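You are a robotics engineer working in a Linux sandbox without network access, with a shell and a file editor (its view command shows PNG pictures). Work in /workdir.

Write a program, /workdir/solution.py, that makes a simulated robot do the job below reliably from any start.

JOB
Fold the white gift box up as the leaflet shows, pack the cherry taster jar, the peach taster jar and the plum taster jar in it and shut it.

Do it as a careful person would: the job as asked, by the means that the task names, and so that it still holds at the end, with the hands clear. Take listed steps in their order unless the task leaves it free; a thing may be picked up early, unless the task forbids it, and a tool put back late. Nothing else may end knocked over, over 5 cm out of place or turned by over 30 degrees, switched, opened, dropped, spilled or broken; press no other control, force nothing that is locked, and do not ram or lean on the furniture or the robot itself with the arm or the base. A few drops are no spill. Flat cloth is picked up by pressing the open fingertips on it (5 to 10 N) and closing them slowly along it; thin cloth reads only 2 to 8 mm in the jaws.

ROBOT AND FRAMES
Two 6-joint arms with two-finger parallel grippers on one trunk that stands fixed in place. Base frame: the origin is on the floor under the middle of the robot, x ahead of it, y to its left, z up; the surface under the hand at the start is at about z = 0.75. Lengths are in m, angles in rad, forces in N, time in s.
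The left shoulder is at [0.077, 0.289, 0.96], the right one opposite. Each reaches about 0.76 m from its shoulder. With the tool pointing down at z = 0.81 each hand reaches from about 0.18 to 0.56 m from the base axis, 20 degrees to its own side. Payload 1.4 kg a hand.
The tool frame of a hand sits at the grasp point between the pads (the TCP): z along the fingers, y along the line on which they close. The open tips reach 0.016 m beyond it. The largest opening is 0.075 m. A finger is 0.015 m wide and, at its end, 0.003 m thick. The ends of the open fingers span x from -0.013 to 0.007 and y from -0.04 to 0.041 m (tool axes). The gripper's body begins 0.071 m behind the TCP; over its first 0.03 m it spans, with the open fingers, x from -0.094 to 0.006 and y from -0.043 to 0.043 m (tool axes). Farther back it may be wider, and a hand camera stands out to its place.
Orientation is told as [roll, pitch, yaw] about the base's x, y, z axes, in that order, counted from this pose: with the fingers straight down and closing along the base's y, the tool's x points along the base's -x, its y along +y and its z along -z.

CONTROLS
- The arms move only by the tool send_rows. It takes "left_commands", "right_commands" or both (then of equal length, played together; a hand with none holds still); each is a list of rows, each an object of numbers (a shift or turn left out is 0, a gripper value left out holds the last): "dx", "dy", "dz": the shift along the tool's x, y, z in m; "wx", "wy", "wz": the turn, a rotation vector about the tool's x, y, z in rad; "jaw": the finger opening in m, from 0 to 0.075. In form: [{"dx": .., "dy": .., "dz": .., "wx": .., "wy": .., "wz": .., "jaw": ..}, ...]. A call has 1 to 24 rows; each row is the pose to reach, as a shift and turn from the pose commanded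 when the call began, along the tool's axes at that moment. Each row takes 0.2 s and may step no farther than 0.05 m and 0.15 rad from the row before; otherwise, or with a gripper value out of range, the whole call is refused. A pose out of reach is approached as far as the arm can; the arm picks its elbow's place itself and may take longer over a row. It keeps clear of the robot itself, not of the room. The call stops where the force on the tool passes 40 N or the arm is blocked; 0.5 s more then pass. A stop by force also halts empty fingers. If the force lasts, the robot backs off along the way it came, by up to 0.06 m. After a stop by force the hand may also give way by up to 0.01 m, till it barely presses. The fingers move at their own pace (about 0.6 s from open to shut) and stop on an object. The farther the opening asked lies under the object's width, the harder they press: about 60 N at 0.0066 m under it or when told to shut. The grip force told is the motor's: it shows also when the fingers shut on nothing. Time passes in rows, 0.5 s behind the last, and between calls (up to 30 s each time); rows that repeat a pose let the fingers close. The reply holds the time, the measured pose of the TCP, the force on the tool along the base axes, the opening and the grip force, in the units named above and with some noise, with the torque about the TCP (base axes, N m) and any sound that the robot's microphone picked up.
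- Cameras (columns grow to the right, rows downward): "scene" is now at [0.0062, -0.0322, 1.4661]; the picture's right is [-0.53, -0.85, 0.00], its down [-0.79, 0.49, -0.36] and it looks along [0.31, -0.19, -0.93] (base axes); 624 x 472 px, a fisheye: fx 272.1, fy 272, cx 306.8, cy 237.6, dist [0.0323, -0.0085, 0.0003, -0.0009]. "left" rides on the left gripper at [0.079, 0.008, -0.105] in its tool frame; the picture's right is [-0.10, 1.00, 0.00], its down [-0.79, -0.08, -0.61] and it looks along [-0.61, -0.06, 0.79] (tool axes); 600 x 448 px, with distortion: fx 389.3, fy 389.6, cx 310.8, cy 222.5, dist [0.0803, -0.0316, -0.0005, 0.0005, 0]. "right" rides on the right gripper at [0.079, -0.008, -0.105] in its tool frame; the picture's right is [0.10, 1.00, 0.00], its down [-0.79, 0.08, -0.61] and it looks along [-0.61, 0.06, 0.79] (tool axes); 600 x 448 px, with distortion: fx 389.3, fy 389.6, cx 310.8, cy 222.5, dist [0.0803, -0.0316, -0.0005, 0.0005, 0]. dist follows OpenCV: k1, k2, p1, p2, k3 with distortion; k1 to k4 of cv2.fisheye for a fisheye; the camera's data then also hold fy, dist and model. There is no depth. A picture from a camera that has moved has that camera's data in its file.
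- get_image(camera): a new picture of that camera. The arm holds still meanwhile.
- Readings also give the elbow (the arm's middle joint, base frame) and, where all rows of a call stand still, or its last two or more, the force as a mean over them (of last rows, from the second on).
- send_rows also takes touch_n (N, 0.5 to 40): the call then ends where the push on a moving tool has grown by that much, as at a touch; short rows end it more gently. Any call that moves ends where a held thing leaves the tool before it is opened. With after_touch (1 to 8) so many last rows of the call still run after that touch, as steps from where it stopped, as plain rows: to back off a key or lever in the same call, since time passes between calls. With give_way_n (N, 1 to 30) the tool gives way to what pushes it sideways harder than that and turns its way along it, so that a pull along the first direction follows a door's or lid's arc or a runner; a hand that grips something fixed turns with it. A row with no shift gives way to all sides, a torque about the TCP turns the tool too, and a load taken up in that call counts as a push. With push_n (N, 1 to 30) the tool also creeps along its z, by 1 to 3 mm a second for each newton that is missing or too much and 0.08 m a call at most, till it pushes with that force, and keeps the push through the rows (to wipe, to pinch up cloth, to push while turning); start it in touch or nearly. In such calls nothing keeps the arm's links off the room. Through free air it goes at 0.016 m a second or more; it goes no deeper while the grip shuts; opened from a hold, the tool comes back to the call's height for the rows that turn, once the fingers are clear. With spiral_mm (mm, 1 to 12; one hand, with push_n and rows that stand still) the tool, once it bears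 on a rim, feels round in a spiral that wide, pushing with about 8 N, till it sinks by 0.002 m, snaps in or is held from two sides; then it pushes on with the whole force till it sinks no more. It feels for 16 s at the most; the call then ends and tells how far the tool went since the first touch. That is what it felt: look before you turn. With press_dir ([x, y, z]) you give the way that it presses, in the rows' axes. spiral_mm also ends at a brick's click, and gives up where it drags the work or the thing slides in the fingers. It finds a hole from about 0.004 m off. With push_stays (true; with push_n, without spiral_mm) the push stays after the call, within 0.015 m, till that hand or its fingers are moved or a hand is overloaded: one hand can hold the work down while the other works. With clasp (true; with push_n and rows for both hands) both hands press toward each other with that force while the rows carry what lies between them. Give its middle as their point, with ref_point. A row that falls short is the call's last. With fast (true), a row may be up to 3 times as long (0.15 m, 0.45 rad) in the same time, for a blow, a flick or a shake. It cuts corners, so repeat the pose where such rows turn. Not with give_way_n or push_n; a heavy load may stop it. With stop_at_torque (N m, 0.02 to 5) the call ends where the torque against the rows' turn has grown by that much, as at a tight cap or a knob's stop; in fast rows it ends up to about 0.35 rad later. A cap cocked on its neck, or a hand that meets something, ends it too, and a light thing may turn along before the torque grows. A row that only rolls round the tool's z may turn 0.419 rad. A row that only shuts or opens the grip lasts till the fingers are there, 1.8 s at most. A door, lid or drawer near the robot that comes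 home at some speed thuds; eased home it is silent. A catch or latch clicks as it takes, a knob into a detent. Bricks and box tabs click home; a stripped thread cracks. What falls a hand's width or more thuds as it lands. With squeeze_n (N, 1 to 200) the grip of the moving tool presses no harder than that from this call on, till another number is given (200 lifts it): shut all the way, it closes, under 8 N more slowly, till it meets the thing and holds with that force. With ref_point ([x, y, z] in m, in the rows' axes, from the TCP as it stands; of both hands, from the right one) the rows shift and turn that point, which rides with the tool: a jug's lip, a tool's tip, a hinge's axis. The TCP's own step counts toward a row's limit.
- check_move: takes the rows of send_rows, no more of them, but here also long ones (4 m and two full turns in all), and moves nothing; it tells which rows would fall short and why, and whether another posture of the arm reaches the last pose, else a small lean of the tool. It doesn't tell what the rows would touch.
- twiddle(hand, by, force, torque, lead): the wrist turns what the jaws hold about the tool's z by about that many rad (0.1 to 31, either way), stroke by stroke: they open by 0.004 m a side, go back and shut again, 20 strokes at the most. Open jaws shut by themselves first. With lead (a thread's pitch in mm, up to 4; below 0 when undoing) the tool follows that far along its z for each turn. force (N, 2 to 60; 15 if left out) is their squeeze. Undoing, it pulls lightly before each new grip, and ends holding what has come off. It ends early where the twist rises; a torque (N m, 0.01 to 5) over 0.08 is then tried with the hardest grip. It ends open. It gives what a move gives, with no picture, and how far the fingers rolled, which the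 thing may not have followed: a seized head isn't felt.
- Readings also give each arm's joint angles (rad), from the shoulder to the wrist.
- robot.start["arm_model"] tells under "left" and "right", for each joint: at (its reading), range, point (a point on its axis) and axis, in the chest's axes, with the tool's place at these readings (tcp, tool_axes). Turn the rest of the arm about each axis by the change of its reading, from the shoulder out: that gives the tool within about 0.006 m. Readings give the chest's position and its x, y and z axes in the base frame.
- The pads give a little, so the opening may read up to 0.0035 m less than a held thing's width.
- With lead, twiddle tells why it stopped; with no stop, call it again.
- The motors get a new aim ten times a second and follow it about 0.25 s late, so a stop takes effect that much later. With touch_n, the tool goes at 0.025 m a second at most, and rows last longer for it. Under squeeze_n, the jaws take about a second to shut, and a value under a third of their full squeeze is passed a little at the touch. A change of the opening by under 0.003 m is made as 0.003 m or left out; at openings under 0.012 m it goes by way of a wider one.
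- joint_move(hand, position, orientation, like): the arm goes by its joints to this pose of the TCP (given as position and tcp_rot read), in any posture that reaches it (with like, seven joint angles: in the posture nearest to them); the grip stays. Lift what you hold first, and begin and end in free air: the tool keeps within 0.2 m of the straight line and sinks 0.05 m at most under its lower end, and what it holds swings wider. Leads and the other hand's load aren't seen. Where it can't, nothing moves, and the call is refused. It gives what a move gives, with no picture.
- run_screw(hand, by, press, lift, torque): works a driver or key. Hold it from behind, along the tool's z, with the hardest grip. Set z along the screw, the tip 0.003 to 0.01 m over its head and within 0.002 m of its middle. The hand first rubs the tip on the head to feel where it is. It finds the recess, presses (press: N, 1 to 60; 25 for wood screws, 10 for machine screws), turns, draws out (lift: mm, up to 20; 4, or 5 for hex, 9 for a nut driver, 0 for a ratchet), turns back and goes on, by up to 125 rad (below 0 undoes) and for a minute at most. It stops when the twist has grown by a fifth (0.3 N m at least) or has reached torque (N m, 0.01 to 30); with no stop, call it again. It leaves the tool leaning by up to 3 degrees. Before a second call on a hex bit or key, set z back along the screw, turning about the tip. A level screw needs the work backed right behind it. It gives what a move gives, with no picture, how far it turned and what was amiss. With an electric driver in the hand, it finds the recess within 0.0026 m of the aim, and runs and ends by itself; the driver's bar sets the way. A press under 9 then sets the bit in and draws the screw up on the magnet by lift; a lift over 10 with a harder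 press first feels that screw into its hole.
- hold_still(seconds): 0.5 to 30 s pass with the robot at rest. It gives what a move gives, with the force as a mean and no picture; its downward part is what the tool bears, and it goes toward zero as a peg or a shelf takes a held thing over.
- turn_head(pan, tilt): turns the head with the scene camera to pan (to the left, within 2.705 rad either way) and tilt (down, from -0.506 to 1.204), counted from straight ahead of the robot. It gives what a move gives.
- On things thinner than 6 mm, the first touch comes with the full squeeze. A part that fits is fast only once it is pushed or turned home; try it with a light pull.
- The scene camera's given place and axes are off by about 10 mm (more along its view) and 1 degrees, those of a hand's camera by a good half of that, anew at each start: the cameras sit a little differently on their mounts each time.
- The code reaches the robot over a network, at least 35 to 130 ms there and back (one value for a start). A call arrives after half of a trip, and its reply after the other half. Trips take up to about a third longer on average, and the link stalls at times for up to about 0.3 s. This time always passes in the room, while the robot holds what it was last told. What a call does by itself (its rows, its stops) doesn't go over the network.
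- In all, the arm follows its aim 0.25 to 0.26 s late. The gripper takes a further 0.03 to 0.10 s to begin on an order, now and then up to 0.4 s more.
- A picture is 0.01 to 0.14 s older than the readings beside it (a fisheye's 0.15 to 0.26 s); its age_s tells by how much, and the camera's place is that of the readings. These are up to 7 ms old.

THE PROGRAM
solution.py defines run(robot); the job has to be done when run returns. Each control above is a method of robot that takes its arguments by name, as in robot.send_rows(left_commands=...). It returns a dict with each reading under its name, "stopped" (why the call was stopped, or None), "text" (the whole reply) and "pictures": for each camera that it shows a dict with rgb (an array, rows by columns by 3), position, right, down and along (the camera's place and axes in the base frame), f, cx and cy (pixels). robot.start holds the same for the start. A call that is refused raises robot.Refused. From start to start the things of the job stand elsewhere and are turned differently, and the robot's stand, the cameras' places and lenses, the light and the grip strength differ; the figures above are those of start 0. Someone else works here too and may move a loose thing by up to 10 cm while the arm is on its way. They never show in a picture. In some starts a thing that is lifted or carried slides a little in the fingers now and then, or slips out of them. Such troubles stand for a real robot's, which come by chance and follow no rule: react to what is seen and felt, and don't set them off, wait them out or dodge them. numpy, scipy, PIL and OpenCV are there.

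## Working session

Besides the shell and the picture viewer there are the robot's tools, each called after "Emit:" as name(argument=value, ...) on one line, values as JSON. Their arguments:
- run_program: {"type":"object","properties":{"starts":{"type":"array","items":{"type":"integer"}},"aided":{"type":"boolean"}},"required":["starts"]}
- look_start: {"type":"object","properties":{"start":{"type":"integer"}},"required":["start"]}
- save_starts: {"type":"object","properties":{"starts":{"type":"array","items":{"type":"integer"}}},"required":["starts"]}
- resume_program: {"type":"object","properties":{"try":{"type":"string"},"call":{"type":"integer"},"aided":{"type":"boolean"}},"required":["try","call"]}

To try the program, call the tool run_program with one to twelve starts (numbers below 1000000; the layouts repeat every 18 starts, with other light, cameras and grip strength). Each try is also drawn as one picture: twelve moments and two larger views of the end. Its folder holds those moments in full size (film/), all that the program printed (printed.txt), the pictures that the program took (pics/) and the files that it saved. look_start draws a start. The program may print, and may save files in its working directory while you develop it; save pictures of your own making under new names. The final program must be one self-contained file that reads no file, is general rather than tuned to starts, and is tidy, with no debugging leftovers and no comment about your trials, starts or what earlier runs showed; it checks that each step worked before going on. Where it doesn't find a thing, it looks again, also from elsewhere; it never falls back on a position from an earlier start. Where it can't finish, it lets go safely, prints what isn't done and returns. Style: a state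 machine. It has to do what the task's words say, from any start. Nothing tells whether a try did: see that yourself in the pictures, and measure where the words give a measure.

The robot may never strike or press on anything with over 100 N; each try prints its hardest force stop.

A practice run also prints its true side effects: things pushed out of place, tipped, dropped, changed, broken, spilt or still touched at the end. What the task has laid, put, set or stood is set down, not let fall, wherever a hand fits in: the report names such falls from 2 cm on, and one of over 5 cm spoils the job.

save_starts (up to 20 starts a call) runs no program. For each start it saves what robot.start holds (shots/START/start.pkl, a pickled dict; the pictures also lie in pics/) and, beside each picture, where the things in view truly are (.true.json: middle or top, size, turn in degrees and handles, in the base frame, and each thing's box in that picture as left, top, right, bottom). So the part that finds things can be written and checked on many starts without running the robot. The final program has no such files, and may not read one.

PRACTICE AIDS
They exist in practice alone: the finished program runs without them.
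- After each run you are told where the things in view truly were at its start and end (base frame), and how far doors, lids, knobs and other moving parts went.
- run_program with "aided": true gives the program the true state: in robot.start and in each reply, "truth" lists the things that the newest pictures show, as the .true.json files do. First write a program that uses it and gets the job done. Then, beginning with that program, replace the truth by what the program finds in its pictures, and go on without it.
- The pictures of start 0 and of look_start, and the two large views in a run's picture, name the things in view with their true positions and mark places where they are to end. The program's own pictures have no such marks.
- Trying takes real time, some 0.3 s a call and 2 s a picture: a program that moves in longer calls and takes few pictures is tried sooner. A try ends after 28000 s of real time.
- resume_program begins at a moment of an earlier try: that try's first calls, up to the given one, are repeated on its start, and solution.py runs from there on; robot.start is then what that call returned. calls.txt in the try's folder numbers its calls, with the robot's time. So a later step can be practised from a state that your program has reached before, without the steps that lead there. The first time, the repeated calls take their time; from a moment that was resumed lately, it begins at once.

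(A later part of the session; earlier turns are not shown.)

```bash
cd /workdir && cat src/motions.py
```

```text
# ---------------------------------------------------------------- motions of one hand at the box

LEAN, ROLL = (-1.0, 1.0), (-4.0, 4.0)
TURN = [LEAN, LEAN, ROLL]
HOVER = 7 * MM
READY, HOLD, WORK, LEAVE = 0, 10, 20, 30


def raised(T, height):
    return shifted(T, height * EZ)


class Motion:
    """A family of ways for a hand: the bounds of its numbers and, for given numbers, its keys, flaws and rooms."""

    def flaws(self, *numbers):
        return []

    def rooms(self, *numbers):
        return []

    def strain(self, *all_keys):
        return []


def inside(names, x, y):
    """How far, in millimetres, a place on the flat blank lies within one of some panels."""
    return -np.min([PANELS[INDEX[name]].beyond(np.array([x, y]) * MM) for name in names], 0) / MM


class Press(Motion):
    """The shut fingertips push a panel down: a lying one on the table, or one whose outer face is up on what bears it."""

    def __init__(self, box, panel, xs, ys, force, lying=True):
        self.now, self.box, self.panel, self.force = box.local(), box.flat(panel if lying else "floor"), panel, force
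        self.height, self.narrow = (7 if lying else -4), panel[0] == "top"
        self.bounds = [xs, ys] + TURN

    def keys(self, x, y, *turned):
        R = tool_turn(*turned)
        T = placed(R, self.box.spot(self.panel, x, y, self.height))
        touch = raised(placed(R, self.now.spot(self.panel, x, y, self.height)), MM)
        above = backed(touch, 35 * MM)
        return [Key(HOLD, above, 0, self.now), Key(HOLD, touch, 0, self.now, rest=2 * self.narrow),
                Key(HOLD + 1, T, 0, self.box, self.force, speed=0.06, rest=2), Key(LEAVE, T, 0, None), Key(LEAVE, above, 0, None)]

    def flaws(self, x, y, lean_x, lean_y, roll):
        return [1.5 * lean_x, 1.5 * lean_y] + [5 * lean_x, 3 * lean_y, 4 * np.sin(roll)] * self.narrow

    def strain(self, held, work=()):
        """How the other hand's push tends to spin the box about this hold."""
        return [np.cross(apply(key.T, TIP) - apply(held[2].T, TIP), key.force)[..., 2] / (12 * MM * norm(self.force)) for key in work]


class Drag(Motion):
    """One of two hands that press lightly on the lying card and slide it over the table."""

    def __init__(self, box, stops):
        self.now, self.box, self.stops = box.local(), box.flat(), stops
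        self.lying = [p.name for p, corners in zip(PANELS, self.box.corners()) if corners[:, 2].max() < CARD]
        self.bounds = [(-0.21, 0.21), (-0.1, 0.25)] + TURN * 2

    def keys(self, x, y, *turned):
        start, end = np.array(turned[:3]), np.array(turned[3:])
        tips = [rotate(stop, vec(x, y, HOVER)) + stop[:3, 3] for stop in self.stops]
        poses = [placed(tool_turn(*start + t * (end - start)), tip) for t, tip in zip(np.linspace(0, 1, len(tips)), tips)]
        boxes = [self.box.at(stop) for stop in self.stops]
        keys = [Key(READY, backed(poses[0], 50 * MM), 0, self.now), Key(HOLD, poses[0], 0, boxes[0], -8 * EZ, speed=0.06, rest=1)]
        for T, box, way in zip(poses[1:], boxes[1:], np.diff(tips, axis=0)):
            keys.append(Key(WORK, T, 0, box, 2 * way / (norm(way)[..., None] + 5 * MM) - 8 * EZ, speed=0.07))
        return keys + [Key(WORK, T, 0, box, -5 * EZ, rest=1), Key(LEAVE, T, 0, box), Key(LEAVE, backed(T, 50 * MM), 0, box)]

    def flaws(self, x, y, *turned):
        return [turned[i] for i in (0, 1, 3, 4)] + [0.5 * (turned[2] - turned[5])]

    def rooms(self, x, y, *turned):
        return [inside(self.lying, x / MM, y / MM) / 9]

    def strain(self, one, other):
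        return [np.minimum(norm(apply(one[1].T, TIP) - apply(other[1].T, TIP)) - 0.21, 0) / 0.03]


class Pry(Motion):
    """A finger's pad pushes against the front wall's cut edge and lifts it by friction, turning the floor about the back crease."""
    JAW, LEAN = 40 * MM, 9 * DEG

    def __init__(self, box, push):
        self.states, self.push = [box.folded({"back": a}).flat("back") for a in (0, 10, 21, 32, 44)], push
        self.bounds = [(-78, 78), (0.02, 0.25), (-1, 1)]

    def keys(self, x, heel, flip):
        R, pad = tool_turn(heel * np.sign(flip), self.LEAN, np.pi * (flip < 0)), vec(0, -np.sign(flip) * self.JAW / 2, TIP[2])
        at = lambda box, beyond: placed(R, box.spot("front", x, -112.4 - beyond, 0) + HOVER * EZ, pad)
        flat, last, touched = self.states[0], self.states[-1], ("front",)
        outside, edge = at(flat, 12), at(flat, 0)
        keys = [Key(WORK, raised(outside, 30 * MM), self.JAW, flat), Key(WORK, outside, self.JAW, flat, -4.5 * EZ, speed=0.06, rest=1),
                Key(WORK, edge, self.JAW, flat, [0, 5, -6], touched, speed=0.04),
                Key(WORK, edge, self.JAW, flat, [0, self.push, -5], touched, speed=0.04)]
        keys += [Key(WORK, at(box, 0), self.JAW, box, rotate(box.T, [0, self.push, -0.5]), touched, speed=0.04) for box in self.states[1:]]
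        return keys + [Key(WORK, at(last, 12), self.JAW, last, speed=0.08)]

    def flaws(self, x, heel, flip):
        return [5 * (heel - 0.1)]

    def rooms(self, x, heel, flip):
        return [(abs(x) - 14) / 7]


class Sweep(Motion):
    """The shut fingertips push on a panel's outer face and turn it about its crease."""

    def __init__(self, box, crease, start, end, angle, press=1.0, touched=(), early=False):
        self.now, self.box, self.crease, self.press = box.local(), box.flat(), crease, press
        self.early, self.touched = early, (crease,) + touched
        first = max(box[crease] + 5, 25)
        self.states = [self.box.folded({crease: a}) for a in np.linspace(first, angle, int((angle - first) / 36) + 2)]
        self.bounds = start + TURN + end + TURN

    def keys(self, *numbers):
        k = INDEX[self.crease]
        start, end = np.array(numbers[:5]), np.array(numbers[5:])
        keys = self.entry(*start)
        for box, t in zip(self.states, np.linspace(0, 1, len(self.states))):
            x, y, *turned = np.r_[start[:2] + t * t * (end - start)[:2], start[2:] + t * (end - start)[2:]]
            R, normal, out = tool_turn(*turned), box.frames[k, :3, 2], rotate(box.frames[k], PANELS[k].out)
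            wedge = np.clip(-R[..., 2] @ normal, 0, 0.7)[..., None]
            push = PANELS[k].moment / ((vec(x, y, 0) * MM - PANELS[k].pivot) @ PANELS[k].out)[..., None]
            T = placed(R, box.spot(self.crease, x, y, -4))
            stage = HOLD + 1 if self.early and t == 0 else WORK
            keys.append(Key(stage, T, 0, box, push * (normal - wedge * out) * (1 if t else 0.6), self.touched, speed=0.08))
        return keys + [Key(WORK, T, 0, box, normal * push * self.press, self.touched, rest=5, dwell=12 * (self.press > 1)),
                       Key(WORK, backed(T, 20 * MM), 0, box, touched=self.touched), Key(WORK, backed(T, 75 * MM), 0, box)]

    def entry(self, x, y, *turned):
        """The way behind the panel, along the fingers."""
        box, stage = (self.now, READY) if self.early else (self.box, WORK)
        R = tool_turn(*turned)
        inside = box.spot(self.crease, x, y, -18)
        inside[..., 2] = np.maximum(inside[..., 2], HOVER)
        T = placed(R, inside)
        return [Key(stage, backed(T, 50 * MM), 0, box), Key(stage, backed(T, 20 * MM), 0, box, speed=0.08), Key(stage, T, 0, box, speed=0.08)]

    def flaws(self, *numbers):
        return [0.5 * (a - b) for a, b in zip(numbers[2:5], numbers[7:])]

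    def rooms(self, *numbers):
        start, end = np.array(numbers[:2]), np.array(numbers[5:7])
        notch = [(x * np.sign(start[0]) - 14) / 8 for x in (start[0], end[0])] * (self.crease == "front")
        return notch + [inside(self.touched, *start + t * (end - start)) / 4 + 1 * (t > 0) for t in np.linspace(0, 1, 5)]


class Stroke(Motion):
    """The shut fingertips lead an ear round, low down and near its end, where its wall yields least."""
    LEVER = 40

    def __init__(self, box, ear, angle):
        self.box, self.ear = box.flat(), ear
        self.states = [self.box.folded({ear: a}) for a in np.linspace(box[ear] + 5, angle, int((angle - box[ear]) / 28) + 2)]
        self.bounds = [(11, 24)] + TURN * 2

    def keys(self, height, *turned):
        k, start, end = INDEX[self.ear], np.array(turned[:3]), np.array(turned[3:])
        x, y = self.ear[1] * (89.6 + self.LEVER), np.sign(PANELS[k].outline[0, 1]) * (51.5 + height)
        at = lambda box, t, gap: placed(tool_turn(*start + t * (end - start)), box.spot(self.ear, x, y, -gap))
        T, touch = at(self.box, 0, 17), dict(touched=(self.ear,), depth=12 * MM, speed=0.07)
        keys = [Key(WORK, backed(T, 60 * MM), 0, self.box), Key(WORK, backed(T, 25 * MM), 0, self.box, **touch), Key(WORK, T, 0, self.box, **touch)]
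        for box, t in zip(self.states, np.linspace(0, 1, len(self.states))):
            T, push = at(box, t, 6), box.frames[k, :3, 2] * PANELS[k].moment / (self.LEVER * MM)
            keys.append(Key(WORK, T, 0, box, push * min(0.4 + 3 * t, 1), **touch))
        away = at(box, 1, 10)
        return keys + [Key(WORK, T, 0, box, push, rest=2, **touch), Key(WORK, away, 0, box, **touch), Key(WORK, raised(away, 30 * MM), 0, box, **touch),
                       Key(WORK, raised(away, 65 * MM), 0, box)]

    def flaws(self, height, *turned):
        return [(height - 14) / 8] + [0.4 * (a - b) for a, b in zip(turned[:3], turned[3:])]


class Pinch(Motion):
    """The fingers take a panel by its faces and lead it through some states of the box.

    Each stop is a state, a force, the point where that acts (None: at the fingers) and how long to stay.
    """
    OPEN, REACH = 26 * MM, 85 * MM

    def __init__(self, box, panels, xs, ys, ways, stops):
        self.now, self.panels, self.stops = box.local(), panels, stops
        self.bounds = [xs, ys, ways, (-1, 1)]

    def keys(self, x, y, way, flip):
        along, across = vec(np.cos(way), np.sin(way), 0), vec(0, 0, np.sign(flip))
        grip = pose(np.stack([np.cross(across, along), across, along], -1), vec(x, y, 1.5) * MM)
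        at = lambda box: box.frames[INDEX[self.panels[0]]] @ grip
        held = dict(touched=self.panels, depth=self.REACH)
        T = at(self.now)
        keys = [Key(WORK, backed(T, 65 * MM), self.OPEN, self.now), Key(WORK, T, self.OPEN, self.now, speed=0.08, rest=1),
                Key(WORK, T, 0, self.now, **held, rest=5, squeeze_n=40)]
        for box, force, point, dwell in self.stops:
            T = at(box)
            torque = np.zeros(3) if point is None else np.cross(point - apply(T, TIP), force)
            keys.append(Key(WORK, T, 0, box, force, **held, torque=torque, speed=0.12, dwell=dwell))
        return keys + [Key(WORK, T, self.OPEN, None, rest=2), Key(WORK, backed(T, 65 * MM), self.OPEN, None)]

    def flaws(self, x, y, way, flip):
        return [0.5 * (way - np.mean(self.bounds[2]))]

    def rooms(self, x, y, way, flip):
        return [inside(self.panels, x + d * np.cos(way), y + d * np.sin(way)) / 5 for d in (-8, 12)] + [(abs(x) - 14) / 7] * ("front" in self.panels)


class Roll(Motion):
    """One open finger raises a side flap and rolls it over; the other comes down outside it, and the two squeeze and push it home."""
    # Outer wall, wall top and inner wall; the opening; the push along the flap's normal and downward.
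    WAY = [((60, 10, 10), WIDE, 2.0, 0), ((88, 13, 13), WIDE, 2.2, 0), ((90, 30, 22), WIDE, 4.0, 0), ((90, 48, 32), WIDE, 3.5, 1),
           ((90, 60, 45), WIDE, 0, 4.5), ((90, 68, 52), 46 * MM, 0, 4.5), ((90, 80, 65), 30 * MM, 0, 4)]

    def __init__(self, box, side):
        self.box, self.side = box.flat(), side
        self.flap = [(name, side) for name in ("outer", "top", "inner")]
        self.ears = {(name, side): 90 for name in ("front ear", "back ear")}
        self.over = sum(box[name] for name in self.flap) > 250
        self.bounds = [(-25, 25), (-0.2, 0.7), (-0.9, 0.9), (-0.6, 0.6), (-1, 1)]

    def state(self, angles):
        return self.box.folded({**dict(zip(self.flap, angles)), **self.ears})

    def keys(self, y, lean, first, last, flip):
        s = self.side
        touch = dict(touched=self.flap + list(self.ears), speed=0.06)
        turned = lambda t: turn(vec(0, s * lean * (1 - t), 0)) @ tool_turn(0, first + t * (last - first), np.sign(flip) * np.pi / 2)

        def at(box, jaw, t, gap):
            angle = max(sum(box[name] for name in self.flap), 105) * DEG
            along, normal = vec(s * np.cos(angle), 0, np.sin(angle)), vec(-s * np.sin(angle), 0, np.cos(angle))
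            tip = box.spot(self.flap[2], s * 221, y, 0) - 19 * MM * along - gap * MM * normal
            return placed(turned(t), tip, vec(0, s * np.sign(flip) * jaw / 2, TIP[2])), normal

        shut, T = self.state((90, 80, 100)), placed(turned(1), vec(s * 90, y, 13) * MM)
        deep, clear = dict(touch, depth=85 * MM), Key(WORK, backed(T, 85 * MM), 24 * MM, shut)
        if self.over:
            keys = [clear, Key(WORK, T, 24 * MM, shut, **deep)]
        else:
            start = at(self.box, WIDE, 0, 22)[0]
            keys = [Key(WORK, raised(start, 45 * MM), WIDE, self.box), Key(WORK, start, WIDE, self.box),
                    Key(WORK, at(self.box, WIDE, 0, 5)[0], WIDE, self.box, **touch)]
            for i, (angles, jaw, push, down) in enumerate(self.WAY):
                box = self.state(angles)
                pushed, normal = at(box, jaw, min(i / 4, 1), 3 * (i < 4))
                keys.append(Key(WORK, pushed, jaw, box, push * normal - down * EZ, **(touch if i < 4 else deep)))
            keys.append(Key(WORK, shifted(T, -s * 9 * MM * EX), 30 * MM, self.state((90, 95, 63)), -7 * EZ, **deep, rest=3))
        clinch = [Key(WORK, T, 0, shut, -EZ, **deep, rest=7, squeeze_n=20), Key(WORK, T, 0, shut, -19 * EZ, **deep, rest=3),
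                  Key(WORK, T, 24 * MM, shut, -8 * EZ, **deep, rest=2)]
        return keys + clinch + [Key(WORK, raised(T, 5 * MM), 24 * MM, shut, **deep)] + clinch + [clear]

    def flaws(self, y, lean, first, last, flip):
        return [y / 15, lean, first - last, 2 * last]


JAR_RADIUS, JAR_HEIGHT = 21 * MM, 38 * MM


class Ferry(Motion):
    """The fingers take a standing jar from its sides and stand it on the box's floor; either half may be left out."""
    HOLD_AT = 27 * MM

    def __init__(self, box, source, target, lean=(-0.8, 0.8)):
        self.box, self.source, self.target = box.flat(), source, target
        self.bounds = [lean, ROLL, ROLL]

    def keys(self, lean, first, last):
        def grasp(foot, roll):
            return placed(turn(vec(0, 0, roll)) @ tool_turn(lean, 0, 0), foot + self.HOLD_AT * EZ, 3 * MM * EZ)

        keys, held = [], 2 * JAR_RADIUS
        if self.source is not None:
            T = grasp(self.source, first)
            keys += [Key(WORK, raised(T, 50 * MM), WIDE, self.box), Key(WORK, T, WIDE, self.box, speed=0.08, rest=2),
                     Key(WORK, T, 0, self.box, gap=held, rest=6, squeeze_n=35), Key(WORK, raised(T, 50 * MM), 0, self.box, gap=held, speed=0.08)]
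            for key in keys:
                key.fixed = True
        if self.target is not None:
            T = grasp(self.target, last)
            keys += [Key(WORK, raised(T, 80 * MM), 0, self.box, gap=held), Key(WORK, raised(T, 14 * MM), 0, self.box, gap=held, speed=0.08),
                     Key(WORK, T, 0, self.box, -2.5 * EZ, gap=held, speed=0.03, rest=2), Key(WORK, T, held + 10 * MM, self.box, speed=0.03, rest=3),
                     Key(WORK, raised(T, 70 * MM), held + 10 * MM, self.box, speed=0.08)]
        return keys

    def flaws(self, lean, first, last):
        return [2 * lean]


class Shut(Motion):
    """The fingers straddle the ridge of lid and tuck, lead the tuck in behind the front wall, and one of them pushes the lid down."""
    # Lid and tuck; the push toward the front and downward.
    WAY = [(12, 92, 1.2, 6), (28, 105, 0.8, 5), (45, 117, 0, 4.5), (58, 124, -0.5, 4.5), (69, 120, -0.5, 5)]

    def __init__(self, box):
        self.box = box.flat()
        self.way = [step for step in self.WAY[:2] if step[0] > box["lid"]] + self.WAY[2:]
        self.bounds = [(-45, 45), (16, 45), (16, 45), (-0.9, 0.9), (-0.9, 0.9), (-1, 1)]

    def keys(self, x, first, last, first_lean, last_lean, flip):
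        def at(box, t, gap, spread=None, upright=0.0):
            behind = box.spot("lid", x, 211.4 - first - t * (last - first), -gap)
            across = box.spot("tuck", x, 211.4 + 26, -gap) - behind
            jaw = norm(across) if spread is None else spread + 0 * x
            slope = np.arctan2(-across[..., 2], -across[..., 1]) * (1 - upright)
            R = turn(vec(slope, 0, 0)) @ tool_turn(first_lean + t * (last_lean - first_lean), 0, 0) @ turn(vec(0, 0, np.pi * (flip < 0)))
            return placed(R, behind, vec(0, np.sign(flip) * jaw / 2, TIP[2])), np.minimum(jaw, WIDE)

        def state(lid, tuck):
            wings = {("wing", s): max(self.box["wing", s], min(45 + lid, 88)) for s in (1, -1)}
            return self.box.folded({"lid": lid, "tuck": tuck, **wings})

        touch = dict(touched=("lid", "tuck"), depth=45 * MM, speed=0.06)
        T, jaw = at(self.box, 0, 6)
        keys = [Key(WORK, backed(T, 45 * MM), jaw, self.box), Key(WORK, T, jaw, self.box, **touch)]
        for i, (lid, tuck, ahead, down) in enumerate(self.way, 1):
            box = state(lid, max(tuck, self.box["tuck"]))
            keys.append(Key(WORK, *at(box, i / len(self.way), 1), box, vec(0, -ahead, -down), **touch))
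        for lid, tuck, down, upright, rest in ((72, 100, 5, 0.4, 0), (90, 90, 9, 0.6, 0), (90, 90, 18, 0.6, 5)):
            box = state(lid, tuck)
            T, jaw = at(box, 1, 2, 66 * MM, upright)
            keys.append(Key(WORK, T, jaw, box, -down * EZ, **touch, rest=rest))
        return keys + [Key(WORK, raised(T, 4 * MM), jaw, box, **touch), Key(WORK, raised(T, 60 * MM), jaw, box)]

    def flaws(self, x, first, last, first_lean, last_lean, flip):
        return [x / 30, (first - 28) / 12, (last - 28) / 8, first_lean, 2 * last_lean, first_lean - last_lean]
```

```bash
cd /workdir && cat src/cal.py src/cell.py src/dbg.py exp/e29.py
```

```text
# ---------------------------------------------------------------- calibration against the flat blank

FINGERTIPS = lambda gap: np.array([[5.7 * MM, s * (gap / 2 + 1.8 * MM), 15.1 * MM] for s in (1, -1)])


def find_fingertip(grey, guess):
    """The pixel of a dark finger's point against a brighter ground, or None."""
    u, v = guess.round().astype(int)
    crop = cv2.resize(grey[v - 32:v + 40, u - 40:u + 40], None, fx=4, fy=4, interpolation=cv2.INTER_CUBIC)
    dark = crop < (np.percentile(crop, 3) + np.percentile(crop, 70)) / 2
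    label, stats = cv2.connectedComponentsWithStats(dark.astype(np.uint8))[1:3]
    k = 1 + stats[1:, cv2.CC_STAT_AREA].argmax()
    top = stats[k, cv2.CC_STAT_TOP]
    row = np.flatnonzero(label[min(top + 20, len(label) - 1)] == k)
    if top == 0 or not 30 < len(row) < 75:
        return None
    return np.array([row.mean() + 0.5, top]) / 4 - 0.5 + [u - 40, v - 32]


class Survey:
    """Pictures of the flat blank from both hands, and the arm errors and blank's place that explain them."""

    def __init__(self, arms, box):
        self.arms, self.guess = arms, np.r_[box.T[:2, 3], heading(box.T)]
        self.place = self.guess
        self.shots = {arm: [] for arm in arms}
        self.tips = {}

    @property
    def box(self):
        return Box(on_table(*self.place))

    def add(self, arm, sight):
        """Measure a camera's pose against the blank; tells whether the blank was found."""
        box, fixed = self.box, (np.zeros(6), np.zeros(len(PANELS)))
        wide = len(self.shots[arm]) < 3
        result = fit(box, [sight], *fixed, [np.repeat([0.06, 0.012], 3)], (40, 24, 12, 6, 3) if wide else (16, 8, 4))
        if result:
            sight.T = result.cameras[0]
            result = fit(box, [sight], *fixed, [np.repeat([0.1, 0.03], 3)], (3, 2))
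        if not result or result.share < 0.65 or result.found.sum() < 45:
            return False
        weight = np.linalg.cholesky(np.linalg.inv(result.cov[-6:, -6:] + np.diag(np.repeat([0.0015, 0.0005], 3) ** 2))).T
        self.shots[arm].append((sight.view, inv(box.T) @ result.cameras[0], weight))
        return True

    def add_fingertips(self, arm):
        views = [shot[0] for shot in self.shots[arm]]
        grey = np.max([view.rgb.mean(2) for view in views], 0).astype(np.float32)
        found = [find_fingertip(grey, guess) for guess in views[0].project(FINGERTIPS(arm.gap), arm.mount)]
        if all(px is not None for px in found):
            self.tips[arm] = views[0], FINGERTIPS(arm.gap), np.array(found)

    def misfit(self, x):
        self.place = x[:3]
        parts = [(x[:3] - self.guess) / [0.015, 0.015, 0.03]]
        for arm, error in zip(self.arms, x[3:].reshape(2, -1)):
            arm.error = error
            parts.append((error - Arm.USUAL) / Arm.SPREAD)
            if self.shots[arm]:
                views, relative, weights = zip(*self.shots[arm])
                seen, told = on_table(*self.place) @ np.array(relative), arm.camera(np.array([view.T for view in views]))
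                gaps = np.c_[rotvec(seen[:, :3, :3] @ inv(told)[:, :3, :3]), seen[:, :3, 3] - told[:, :3, 3]]
                parts.append((np.array(weights) @ gaps[:, :, None]).ravel())
            if arm in self.tips:
                view, points, pixels = self.tips[arm]
                parts.append((view.project(points, arm.mount) - pixels).ravel() / 0.5)
        return np.concatenate(parts)

    def solve(self):
        """Update the arms' errors and the blank's place; gives the mean misfit."""
        x = np.r_[self.place, self.arms[0].error, self.arms[1].error]
        scale = np.r_[0.01, 0.01, 0.01, Arm.SPREAD, Arm.SPREAD]
        x = least_squares(self.misfit, x, x_scale=scale, loss="soft_l1", f_scale=2.5, max_nfev=8).x
        return np.abs(self.misfit(x)).mean()


class Trouble(Exception):
    """A step could not be carried out as planned."""


class Cell:
    """The robot at its table, and what it knows of the things there."""

    def __init__(self, robot):
        self.rig = Rig(robot)
        self.arms = self.rig.arms
        self.box = Box(on_table(0.4, 0.15, 0))
        self.things = []

    def travel(self, arm, goal, jaw=None, keep_other=True):
        """Bring an arm to joint angles through free air."""
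        jaw = arm.jaw if jaw is None else jaw
        for _ in range(3):
            self.rig.settle(arm)
            way = route(arm, goal, max(jaw, arm.gap), self.rig.other(arm), self.box, self.things)
            if way is None and not keep_other:
                self.park(self.rig.other(arm))
                return self.travel(arm, goal, jaw)
            if way is None:
                raise Trouble("no free way for the %s arm" % arm.side)
            self.rig.move(arm, way, jaw)
            if abs(arm.q - goal).max() < 0.04:
                return
            arm.astray = True
        raise Trouble("the %s arm is held up" % arm.side)

    def park(self, arm):
        side = np.sign(arm.chain.point[0, 1])
        self.travel(arm, arm.solve(pose(turn(side * 0.6 * EZ) @ DOWN, [0.25, side * 0.43, TABLE + 0.24]))[0])

    def inside_table(self, pts):
        """How far inside the table's near and right edges points lie."""
        return rotate(inv(self.table), pts - self.table[:3, 3])[..., :2].min(-1)

    def seat_lack(self, seats):
        """What speaks against seats for the box: their distance, and things or the table's edge too near its panels."""
        now = self.box.seat()
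        away = np.c_[seats[:, :2, 3] - now[:2, 3], 0.05 * (seats[:, :2, 0] - now[:2, 0])] / 0.12
        pts = apply(seats, np.vstack(self.box.local().corners()))
        room = np.c_[gap_among(pts, ROBOT_BODY + self.things) / (15 * MM), self.inside_table(pts[:, :4]) / (20 * MM)]
        return np.c_[away, -away, lack(room) * (abs(away).max() > 1e-5)]

    def perform(self, choice):
        """Play a plan's keys; tells whether the hands got through them."""
        seat, begun, done = self.box.seat(), set(), True
        joints = [arm.solve(seat @ np.array([key.T for key in keys]))[0] for arm, keys in zip(choice.arms, choice.keys)]

        first, second = choice.arms
        if len(joints) == 1 or room_between(both_balls(first, joints[0], WIDE), standing(second)).min() < 1.5:
            self.park(second)

        def manner(moment):
            hand, i = min(moment.items())
            pace = choice.keys[hand][i].pace
            return list(moment), pace, i == 0, i * (bool(pace["rest"]) or VERBOSE > 1)

        for (hands, pace, arriving, _), group in groupby(moments(choice.keys), manner):
            group, motions = list(group), {}
            for hand in hands:
                arm, steps = choice.arms[hand], [moment[hand] for moment in group]
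                keys = [choice.keys[hand][i] for i in steps]
                if arriving:
                    self.travel(arm, joints[hand][0], keys[0].jaw, keep_other=bool(begun))
                    begun.add(hand)
                else:
                    motions[arm] = joints[hand][steps], [key.jaw for key in keys], np.array([key.load(seat) for key in keys])
            done &= not motions or self.rig.move_together(motions, **pace)
            if VERBOSE and motions: note(self.rig, 'key %d' % steps[-1], arm, seat)
            if keys[-1].box:
                self.box = keys[-1].box.at(seat @ keys[-1].box.T)
        return done

    def drag_to(self, goal):
        """Slide the lying box toward a seat, as far as two hands can take it at once."""
        seat = self.box.seat()
        shift, spin = goal[:2, 3] - seat[:2, 3], wrap(heading(goal) - heading(seat))
        for share in min(1, 1.0 / (abs(spin) + 1e-6)) * np.array([1, 0.5]):
            stops = [inv(seat) @ on_table(*seat[:2, 3] + t * shift, heading(seat) + t * spin) for t in np.linspace(0, share, 4)]
            choice = Job(self, Drag(self.box, stops), Drag(self.box, stops)).best()
            if VERBOSE: print('  drag share %.2f cost %.1f room %.2f' % (share, choice.cost, choice.room), choice.x)
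            if choice.room > 0.5:
                return self.perform(choice)
        raise Trouble("the box can't be slid")

    def carry_to(self, goal):
        """Lift the box by its front wall and set it down on a seat, or on the way there."""
        seat = self.box.seat()
        shift, spin = goal[:2, 3] - seat[:2, 3], wrap(heading(goal) - heading(seat))
        for share in (1, 0.5):
            stops = [inv(seat) @ on_table(*seat[:2, 3] + t * shift, heading(seat) + t * spin) for t in np.linspace(0, share, 3 + int(2 * abs(spin)))]
            choice = Job(self, *carry_job(self.box, stops)).best()
            explain(choice)
            if choice.room > 0.5:
                return self.perform(choice)
        raise Trouble("the box can't be carried")

    def viewpoint(self, arm, names, avoid=()):
        """A posture from which a hand's camera shows much of the box, and of some panels above all."""
        target = self.box.spot("floor", 0, 15, 30) + 0.02 * RANDOM.normal(size=(4000, 3))
        q = viewpoints(arm, target, (0.28, 0.36), len(target))
        other = self.rig.other(arm)
        side = np.sign(arm.chain.point[0, 1]) * (balls(arm, q, arm.jaw)[:, :OUTER, 1] - self.box.T[1, 3])
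        q = q[side.min(1) > -0.05][:150]
        q = q[free_room(arm, q, arm.jaw, other, self.box, self.things).min(1) > 4]
        if not len(q):
            return None
        q = q[np.argsort(norm((q - arm.q) * [2, 2, 2, 1, 1, 0.7]) + RANDOM.random(len(q)))[:25]]
        weights = np.array([3 if p.name in names else 0.5 for p in PANELS])
        eyes = arm.tool_at(q) @ arm.mount
        worth = [weights @ np.sqrt(np.bincount(visible_edges(self.box, arm.lens, T)[0], minlength=len(PANELS))) for T in eyes]
        return q[np.argmax(worth)]

    def glance(self, names=()):
        """Pictures of the box from both hands and from the head."""
        sights = []
        for arm in sorted(self.arms, key=lambda arm: -arm.tool[2, 3]):
            goal = self.viewpoint(arm, names)
            if goal is None:
                self.park(arm)
            else:
                self.travel(arm, goal, keep_other=True)
                sights.append(arm)
        return [self.rig.sight(arm) for arm in sights + [None]]

    def survey_table(self):
        """Find the blank, the tray, the table's edges and the leaflet in a picture of the scene camera."""
        sight = self.rig.sight()
        table = find_table(sight)[1]
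        (share, blank), tray, foot = find_blank(sight), find_tray(sight)[1], find_leaflet(sight, table)[1]
        self.table = table
        self.things = [Slab(*tray[:2, 3], heading(tray), *TRAY[:2], 45 * MM),
                       Slab(*apply(foot, [LEAFLET[1] / 2, 0, 0])[:2], heading(foot), *LEAFLET[[1, 0, 2]])]
        return sight, Box(blank)

    def align_scene(self):
        sight = self.rig.sight()
        result = fit(self.box, [sight], np.zeros(6), np.zeros(len(PANELS)), [np.repeat([0.02, 0.015], 3)], (12, 8, 4, 3, 2))
        self.rig.scene_error = difference(result.cameras[0], sight.view.T)
        return result

    def calibrate(self):
        survey = Survey(self.arms, self.box)
        for arm in self.arms:
            target = apply(self.box.T, RANDOM.uniform([-0.1, -0.03, 0], [0.1, 0.12, 0], (5000, 3)))
            q = viewpoints(arm, target, (0.24, 0.33), len(target))
            q = q[free_room(arm, q, WIDE, self.rig.other(arm), self.box, self.things).min(1) > 4]
            chosen = [q[norm(q - np.median(q, 0)).argmin()]]
            while len(chosen) < 14:
                chosen.append(q[norm((q[:, None] - chosen) * [2, 2, 2, 1, 1, 0.7]).min(1).argmax()])
            for goal in chosen:
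                self.travel(arm, goal, WIDE)
                if survey.add(arm, self.rig.sight(arm)) and len(survey.shots[arm]) in (1, 3):
                    survey.solve()
                if len(survey.shots[arm]) == 9:
                    break
            if len(survey.shots[arm]) < 5:
                raise Trouble("the %s camera doesn't find the blank" % arm.side)
            survey.solve()
            survey.add_fingertips(arm)
            self.park(arm)
        misfit = survey.solve()
        self.box = survey.box
        return survey, misfit


np.set_printoptions(precision=3, suppress=True, linewidth=220)
SHORT = {'front wall': 'front', 'back wall': 'back', 'lid': 'lid', 'tuck flap': 'tuck'}
for _s, _l in (('left', -1), ('right', 1)):
    for _a, _b in (('front ear', 'front ear'), ('back ear', 'back ear'), ('outer wall', 'outer'), ('wall top', 'top'), ('inner wall', 'inner'), ('lid wing', 'wing')):
        SHORT[_s + ' ' + _a] = (_b, _l)
TRUE = {}


def short(name):
    if isinstance(name, str):
        return {'front': 'F', 'back': 'B', 'lid': 'L', 'tuck': 'TK'}.get(name, name)
    return 'lr'[name[1] > 0] + {'front ear': 'fe', 'back ear': 'be', 'outer': 'O', 'top': 'T', 'inner': 'I', 'wing': 'W'}[name[0]]


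def truth(r):
    cur = {}
    tr = r.get('truth') or []
    for t in (tr['things'] if isinstance(tr, dict) else tr):
        n = t['name'].replace('white gift box', '').strip()
        cur[SHORT.get(n, n or 'box')] = t
    TRUE.update(cur)
    return cur


def true_box():
    b = TRUE['box']
    return Box(on_table(b['centre'][0], b['centre'][1], b['yaw'] * DEG), [TRUE.get(p.name, {'now': 0})['now'] * DEG for p in PANELS])


def state_text(r):
    cur = truth(r)
    b = cur.get('box')
    s = ' '.join('%s=%d' % (short(k), round(cur[k]['now'])) for k in SHORT.values() if k in cur and abs(cur[k]['now']) > 2.4)
    return s + (' (%d %d y%d t%d)' % (*np.round(np.array(b['centre'][:2]) * 1000), b['yaw'], b['tilt']) if b else '')


def box_text(box):
    s = ' '.join('%s=%d' % (short(p.name), round(box[p.name])) for p in PANELS[1:] if abs(box[p.name]) > 1.4)
    return s + ' box(%.3f %.3f %.3f y%d t%d)' % (*box.T[:3, 3], round(heading(box.T) / DEG), round(np.arccos(min(box.T[2, 2], 1)) / DEG))


def note(rig, tag, arm=None, B=None):
    r = rig.reply
    s = ''
    if arm is not None:
        Bi = np.eye(4) if B is None else inv(B)
        s = '%s %d,%d,%d F %d,%d,%d g%d' % (arm.side[0], *np.round(apply(Bi @ arm.tool, TIP) * 1000), *np.round(Bi[:3, :3] @ arm.push()), round(arm.gap * 1000))
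    extra = [l for l in r['text'].split('\n') if l and not l.startswith(('stops so', 'left_', 'right_', 'clock', 'chest', 'head', 'left joints', 'right joints'))]
    print('%d %s %s | %s %s' % (r['clock'], tag, s, state_text(r), ' '.join(extra)[:200]))


VERBOSE = True
import pickle, base64, zlib, time


class Counted:
    def __init__(self, robot, start=None, n=0):
        self.robot, self.n, self.start, self.Refused = robot, n, start or robot.start, robot.Refused

    def __getattr__(self, name):
        f = getattr(self.robot, name)
        def call(**k):
            self.n += 1
            r = f(**k)
            truth(r)
            return r
        return call


def checkpoint(c, **more):
    start = {k: v for k, v in c.rig.robot.start.items() if k in ('arm_model', 'chest axes', 'chest position') or k.startswith(('left_', 'right_'))}
    start['pictures'] = {k: dict(v, rgb=np.zeros(v['rgb'].shape[:2]+(0,), np.uint8)) for k, v in c.rig.robot.start['pictures'].items()}
    d = dict(start=start, n=c.rig.robot.n, arms=[(a.error, a.aim, a.jaw, a.reading, a.gap) for a in c.arms], scene=c.rig.scene_error, box=(c.box.T, c.box.angles),
             things=[(s.seat, s.half, s.top, s.radius) for s in c.things], table=c.table, true=dict(TRUE), more=more)
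    pickle.dump(d, open('cp%d.pkl' % d['n'], 'wb'))


def restore(robot, d, cls=None):
    if isinstance(d, str):
        d = pickle.loads(zlib.decompress(base64.b64decode(d)))
    c = (cls or Cell)(Counted(robot, d['start'], d['n']))
    for a, v in zip(c.arms, d['arms']):
        a.error, a.aim, a.jaw, a.reading, a.gap = v
    for a in c.arms: a.lens.size = np.array([600, 448])
    c.rig.scene_error, c.box, c.table = d['scene'], Box(*d['box']), d['table']
    c.things = [Slab(*seat[:2, 3], heading(seat), *(2 * half), *rest) for seat, half, *rest in d['things']]
    c.rig.reply = robot.start
    TRUE.update(d['true'])
    c.more = d['more']
    return c


def explain(ch, limit=0.8):
    if not VERBOSE: return print('  %s cost %.0f room %.2f at %.2f %.2f %d' % (ch.arms[0].side[0], ch.cost, ch.room, *ch.x[-3:-1], ch.x[-1] / DEG))
    job, arms = ch.job, ch.arms
    x = ch.x[None]; seats = on_table(*x[:, -3:].T); keys = job.keys(x)
    flaws = job.rooms(arms, x)[1]
    out = ['%s cost %.1f room %.2f flaws %.1f seat %.1f' % (arms[0].side[0], ch.cost, ch.room, (flaws ** 2).sum(), cost_of(job.cell.seat_lack(seats))[0])]
    centres, now = [], {}
    for h, (arm, ks) in enumerate(zip(arms, keys)):
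        q, give, room = job.reach(arm, seats, ks)
        if room.min() < limit: out.append('%d.%d %s %.1f' % (h, room.argmin() % len(ks), ['lee', 'aimlee', 'lag', 'table', 'jump'][room.argmin() // len(ks)], room.min()))
        centres.append(both_balls(arm, q, np.array([k.gap for k in ks]), give))
        r = room_around(centres[-1], job.cell.things)[:, 0]
        if r.min() < limit: out.append('%d.%d obst %.1f b%d' % (h, r.min(1).argmin(), r.min(), r.min(0).argmin()))
    for h, (m, part) in enumerate(zip(job.motions, np.split(x.T, job.cuts))):
        if min([9] + [r[0] for r in m.rooms(*part)]) < limit: out.append('%d own' % h)
    for moment in moments(keys):
        for hand, i in moment.items(): now[hand] = keys[hand][i], centres[hand][:, i]
        box = keys[hand][i].box or box
        for h, (k, at) in now.items():
            r = room_at(at[0], box, seats, k.touched, k.depth)[0]
            if r.min() < limit and (h == hand or r.min() < 0.6): out.append('%d.%d box(h%d) %.1f b%d' % (hand, i, h, r.min(), r.argmin()))
        if len(now) == 2:
            r = room_between(now[0][1], now[1][1]).min()
            if r < limit: out.append('%d.%d arms %.1f' % (hand, i, r))
    print('  ' + '; '.join(out)[:300]); print('  x', ' '.join('%.2f' % v if abs(v) < 10 else '%d' % v for v in ch.x))


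def aided_look(c, names=()):
    sights = c.glance(names)
    t = TRUE['box']
    angles = true_box().angles
    flat = Box(np.eye(4), angles)
    tilt = flat.folded({'back': t['tilt']}).flat('back').T if t['tilt'] else np.eye(4)
    seat = on_table(*(np.array(t['centre'][:2]) + c.more['gauge'][:2] - (turn(t['yaw'] * DEG * EZ) @ tilt[:3, 3])[:2]), t['yaw'] * DEG + c.more['gauge'][2])
    guess = Box(seat @ tilt, angles)
    r = fit(guess, sights, [0.02, 0.02, 0.02, 0.004, 0.004, 0.002], np.full(len(PANELS), 0.015), [np.repeat([0.004, 0.001], 3)] * len(sights), (8, 5, 3, 2))
    c.box = r.box
    pickle.dump(dict(guess=(guess.T, guess.angles), fit=(r.box.T, r.box.angles), sights=[(s.view.__dict__, s.T, s.hidden > 0) for s in sights]), open('look%d.pkl' % c.rig.robot.n, 'wb'))
    print('look %d: %s share %.2f off %s' % (c.rig.robot.n, box_text(c.box), r.share, np.round(difference(r.box.T, guess.T) * [57, 57, 57, 1000, 1000, 1000], 1)))


def do(c, name, make, roam=0.18, names=()):
    for _ in range(3):
        t0 = time.time(); ch = Job(c, *make(c.box)).best()
        print(name, '%.0fs' % (time.time() - t0)); explain(ch)
        if ch.room > 0.5 and ch.cost < 40: break
        far = Job(c, *make(c.box)).best(roam); explain(far)
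        if far.room < 0.5 and far.cost > ch.cost - 5:
            if ch.room > 0.1: break
            raise Trouble('no plan')
        (c.carry_to if c.box['back'] > 35 else c.drag_to)(far.seat); aided_look(c)
    ok = c.perform(ch)
    if not ok: print('STOPPED')
    aided_look(c, names); checkpoint(c, **c.more)
def run(robot):
    global VERBOSE
    c=restore(robot,BLOB)
    for side in (1,-1):
        VERBOSE=1
        do(c,'roll %d'%side,lambda b:roll_job(b,side))
        do(c,'seat %d'%side,lambda b:seat_job(b,side))
    VERBOSE=0
    R=c.arms[1]; c.park(c.arms[0])
    t=TRUE['peach taster jar']['centre']
    for i in range(3):
        q=viewpoints(R,vec(*t),(0.22,0.3),2000); q=q[free_room(R,q,WIDE,c.arms[0],c.box,c.things).min(1)>4]
        c.travel(R,q[norm(q-R.q).argsort()[20*i]],WIDE); s=c.rig.sight(R)
        pickle.dump((s.view.__dict__,s.T,s.hidden>0),open('jars%d.pkl'%i,'wb'))
    checkpoint(c,**c.more)
```

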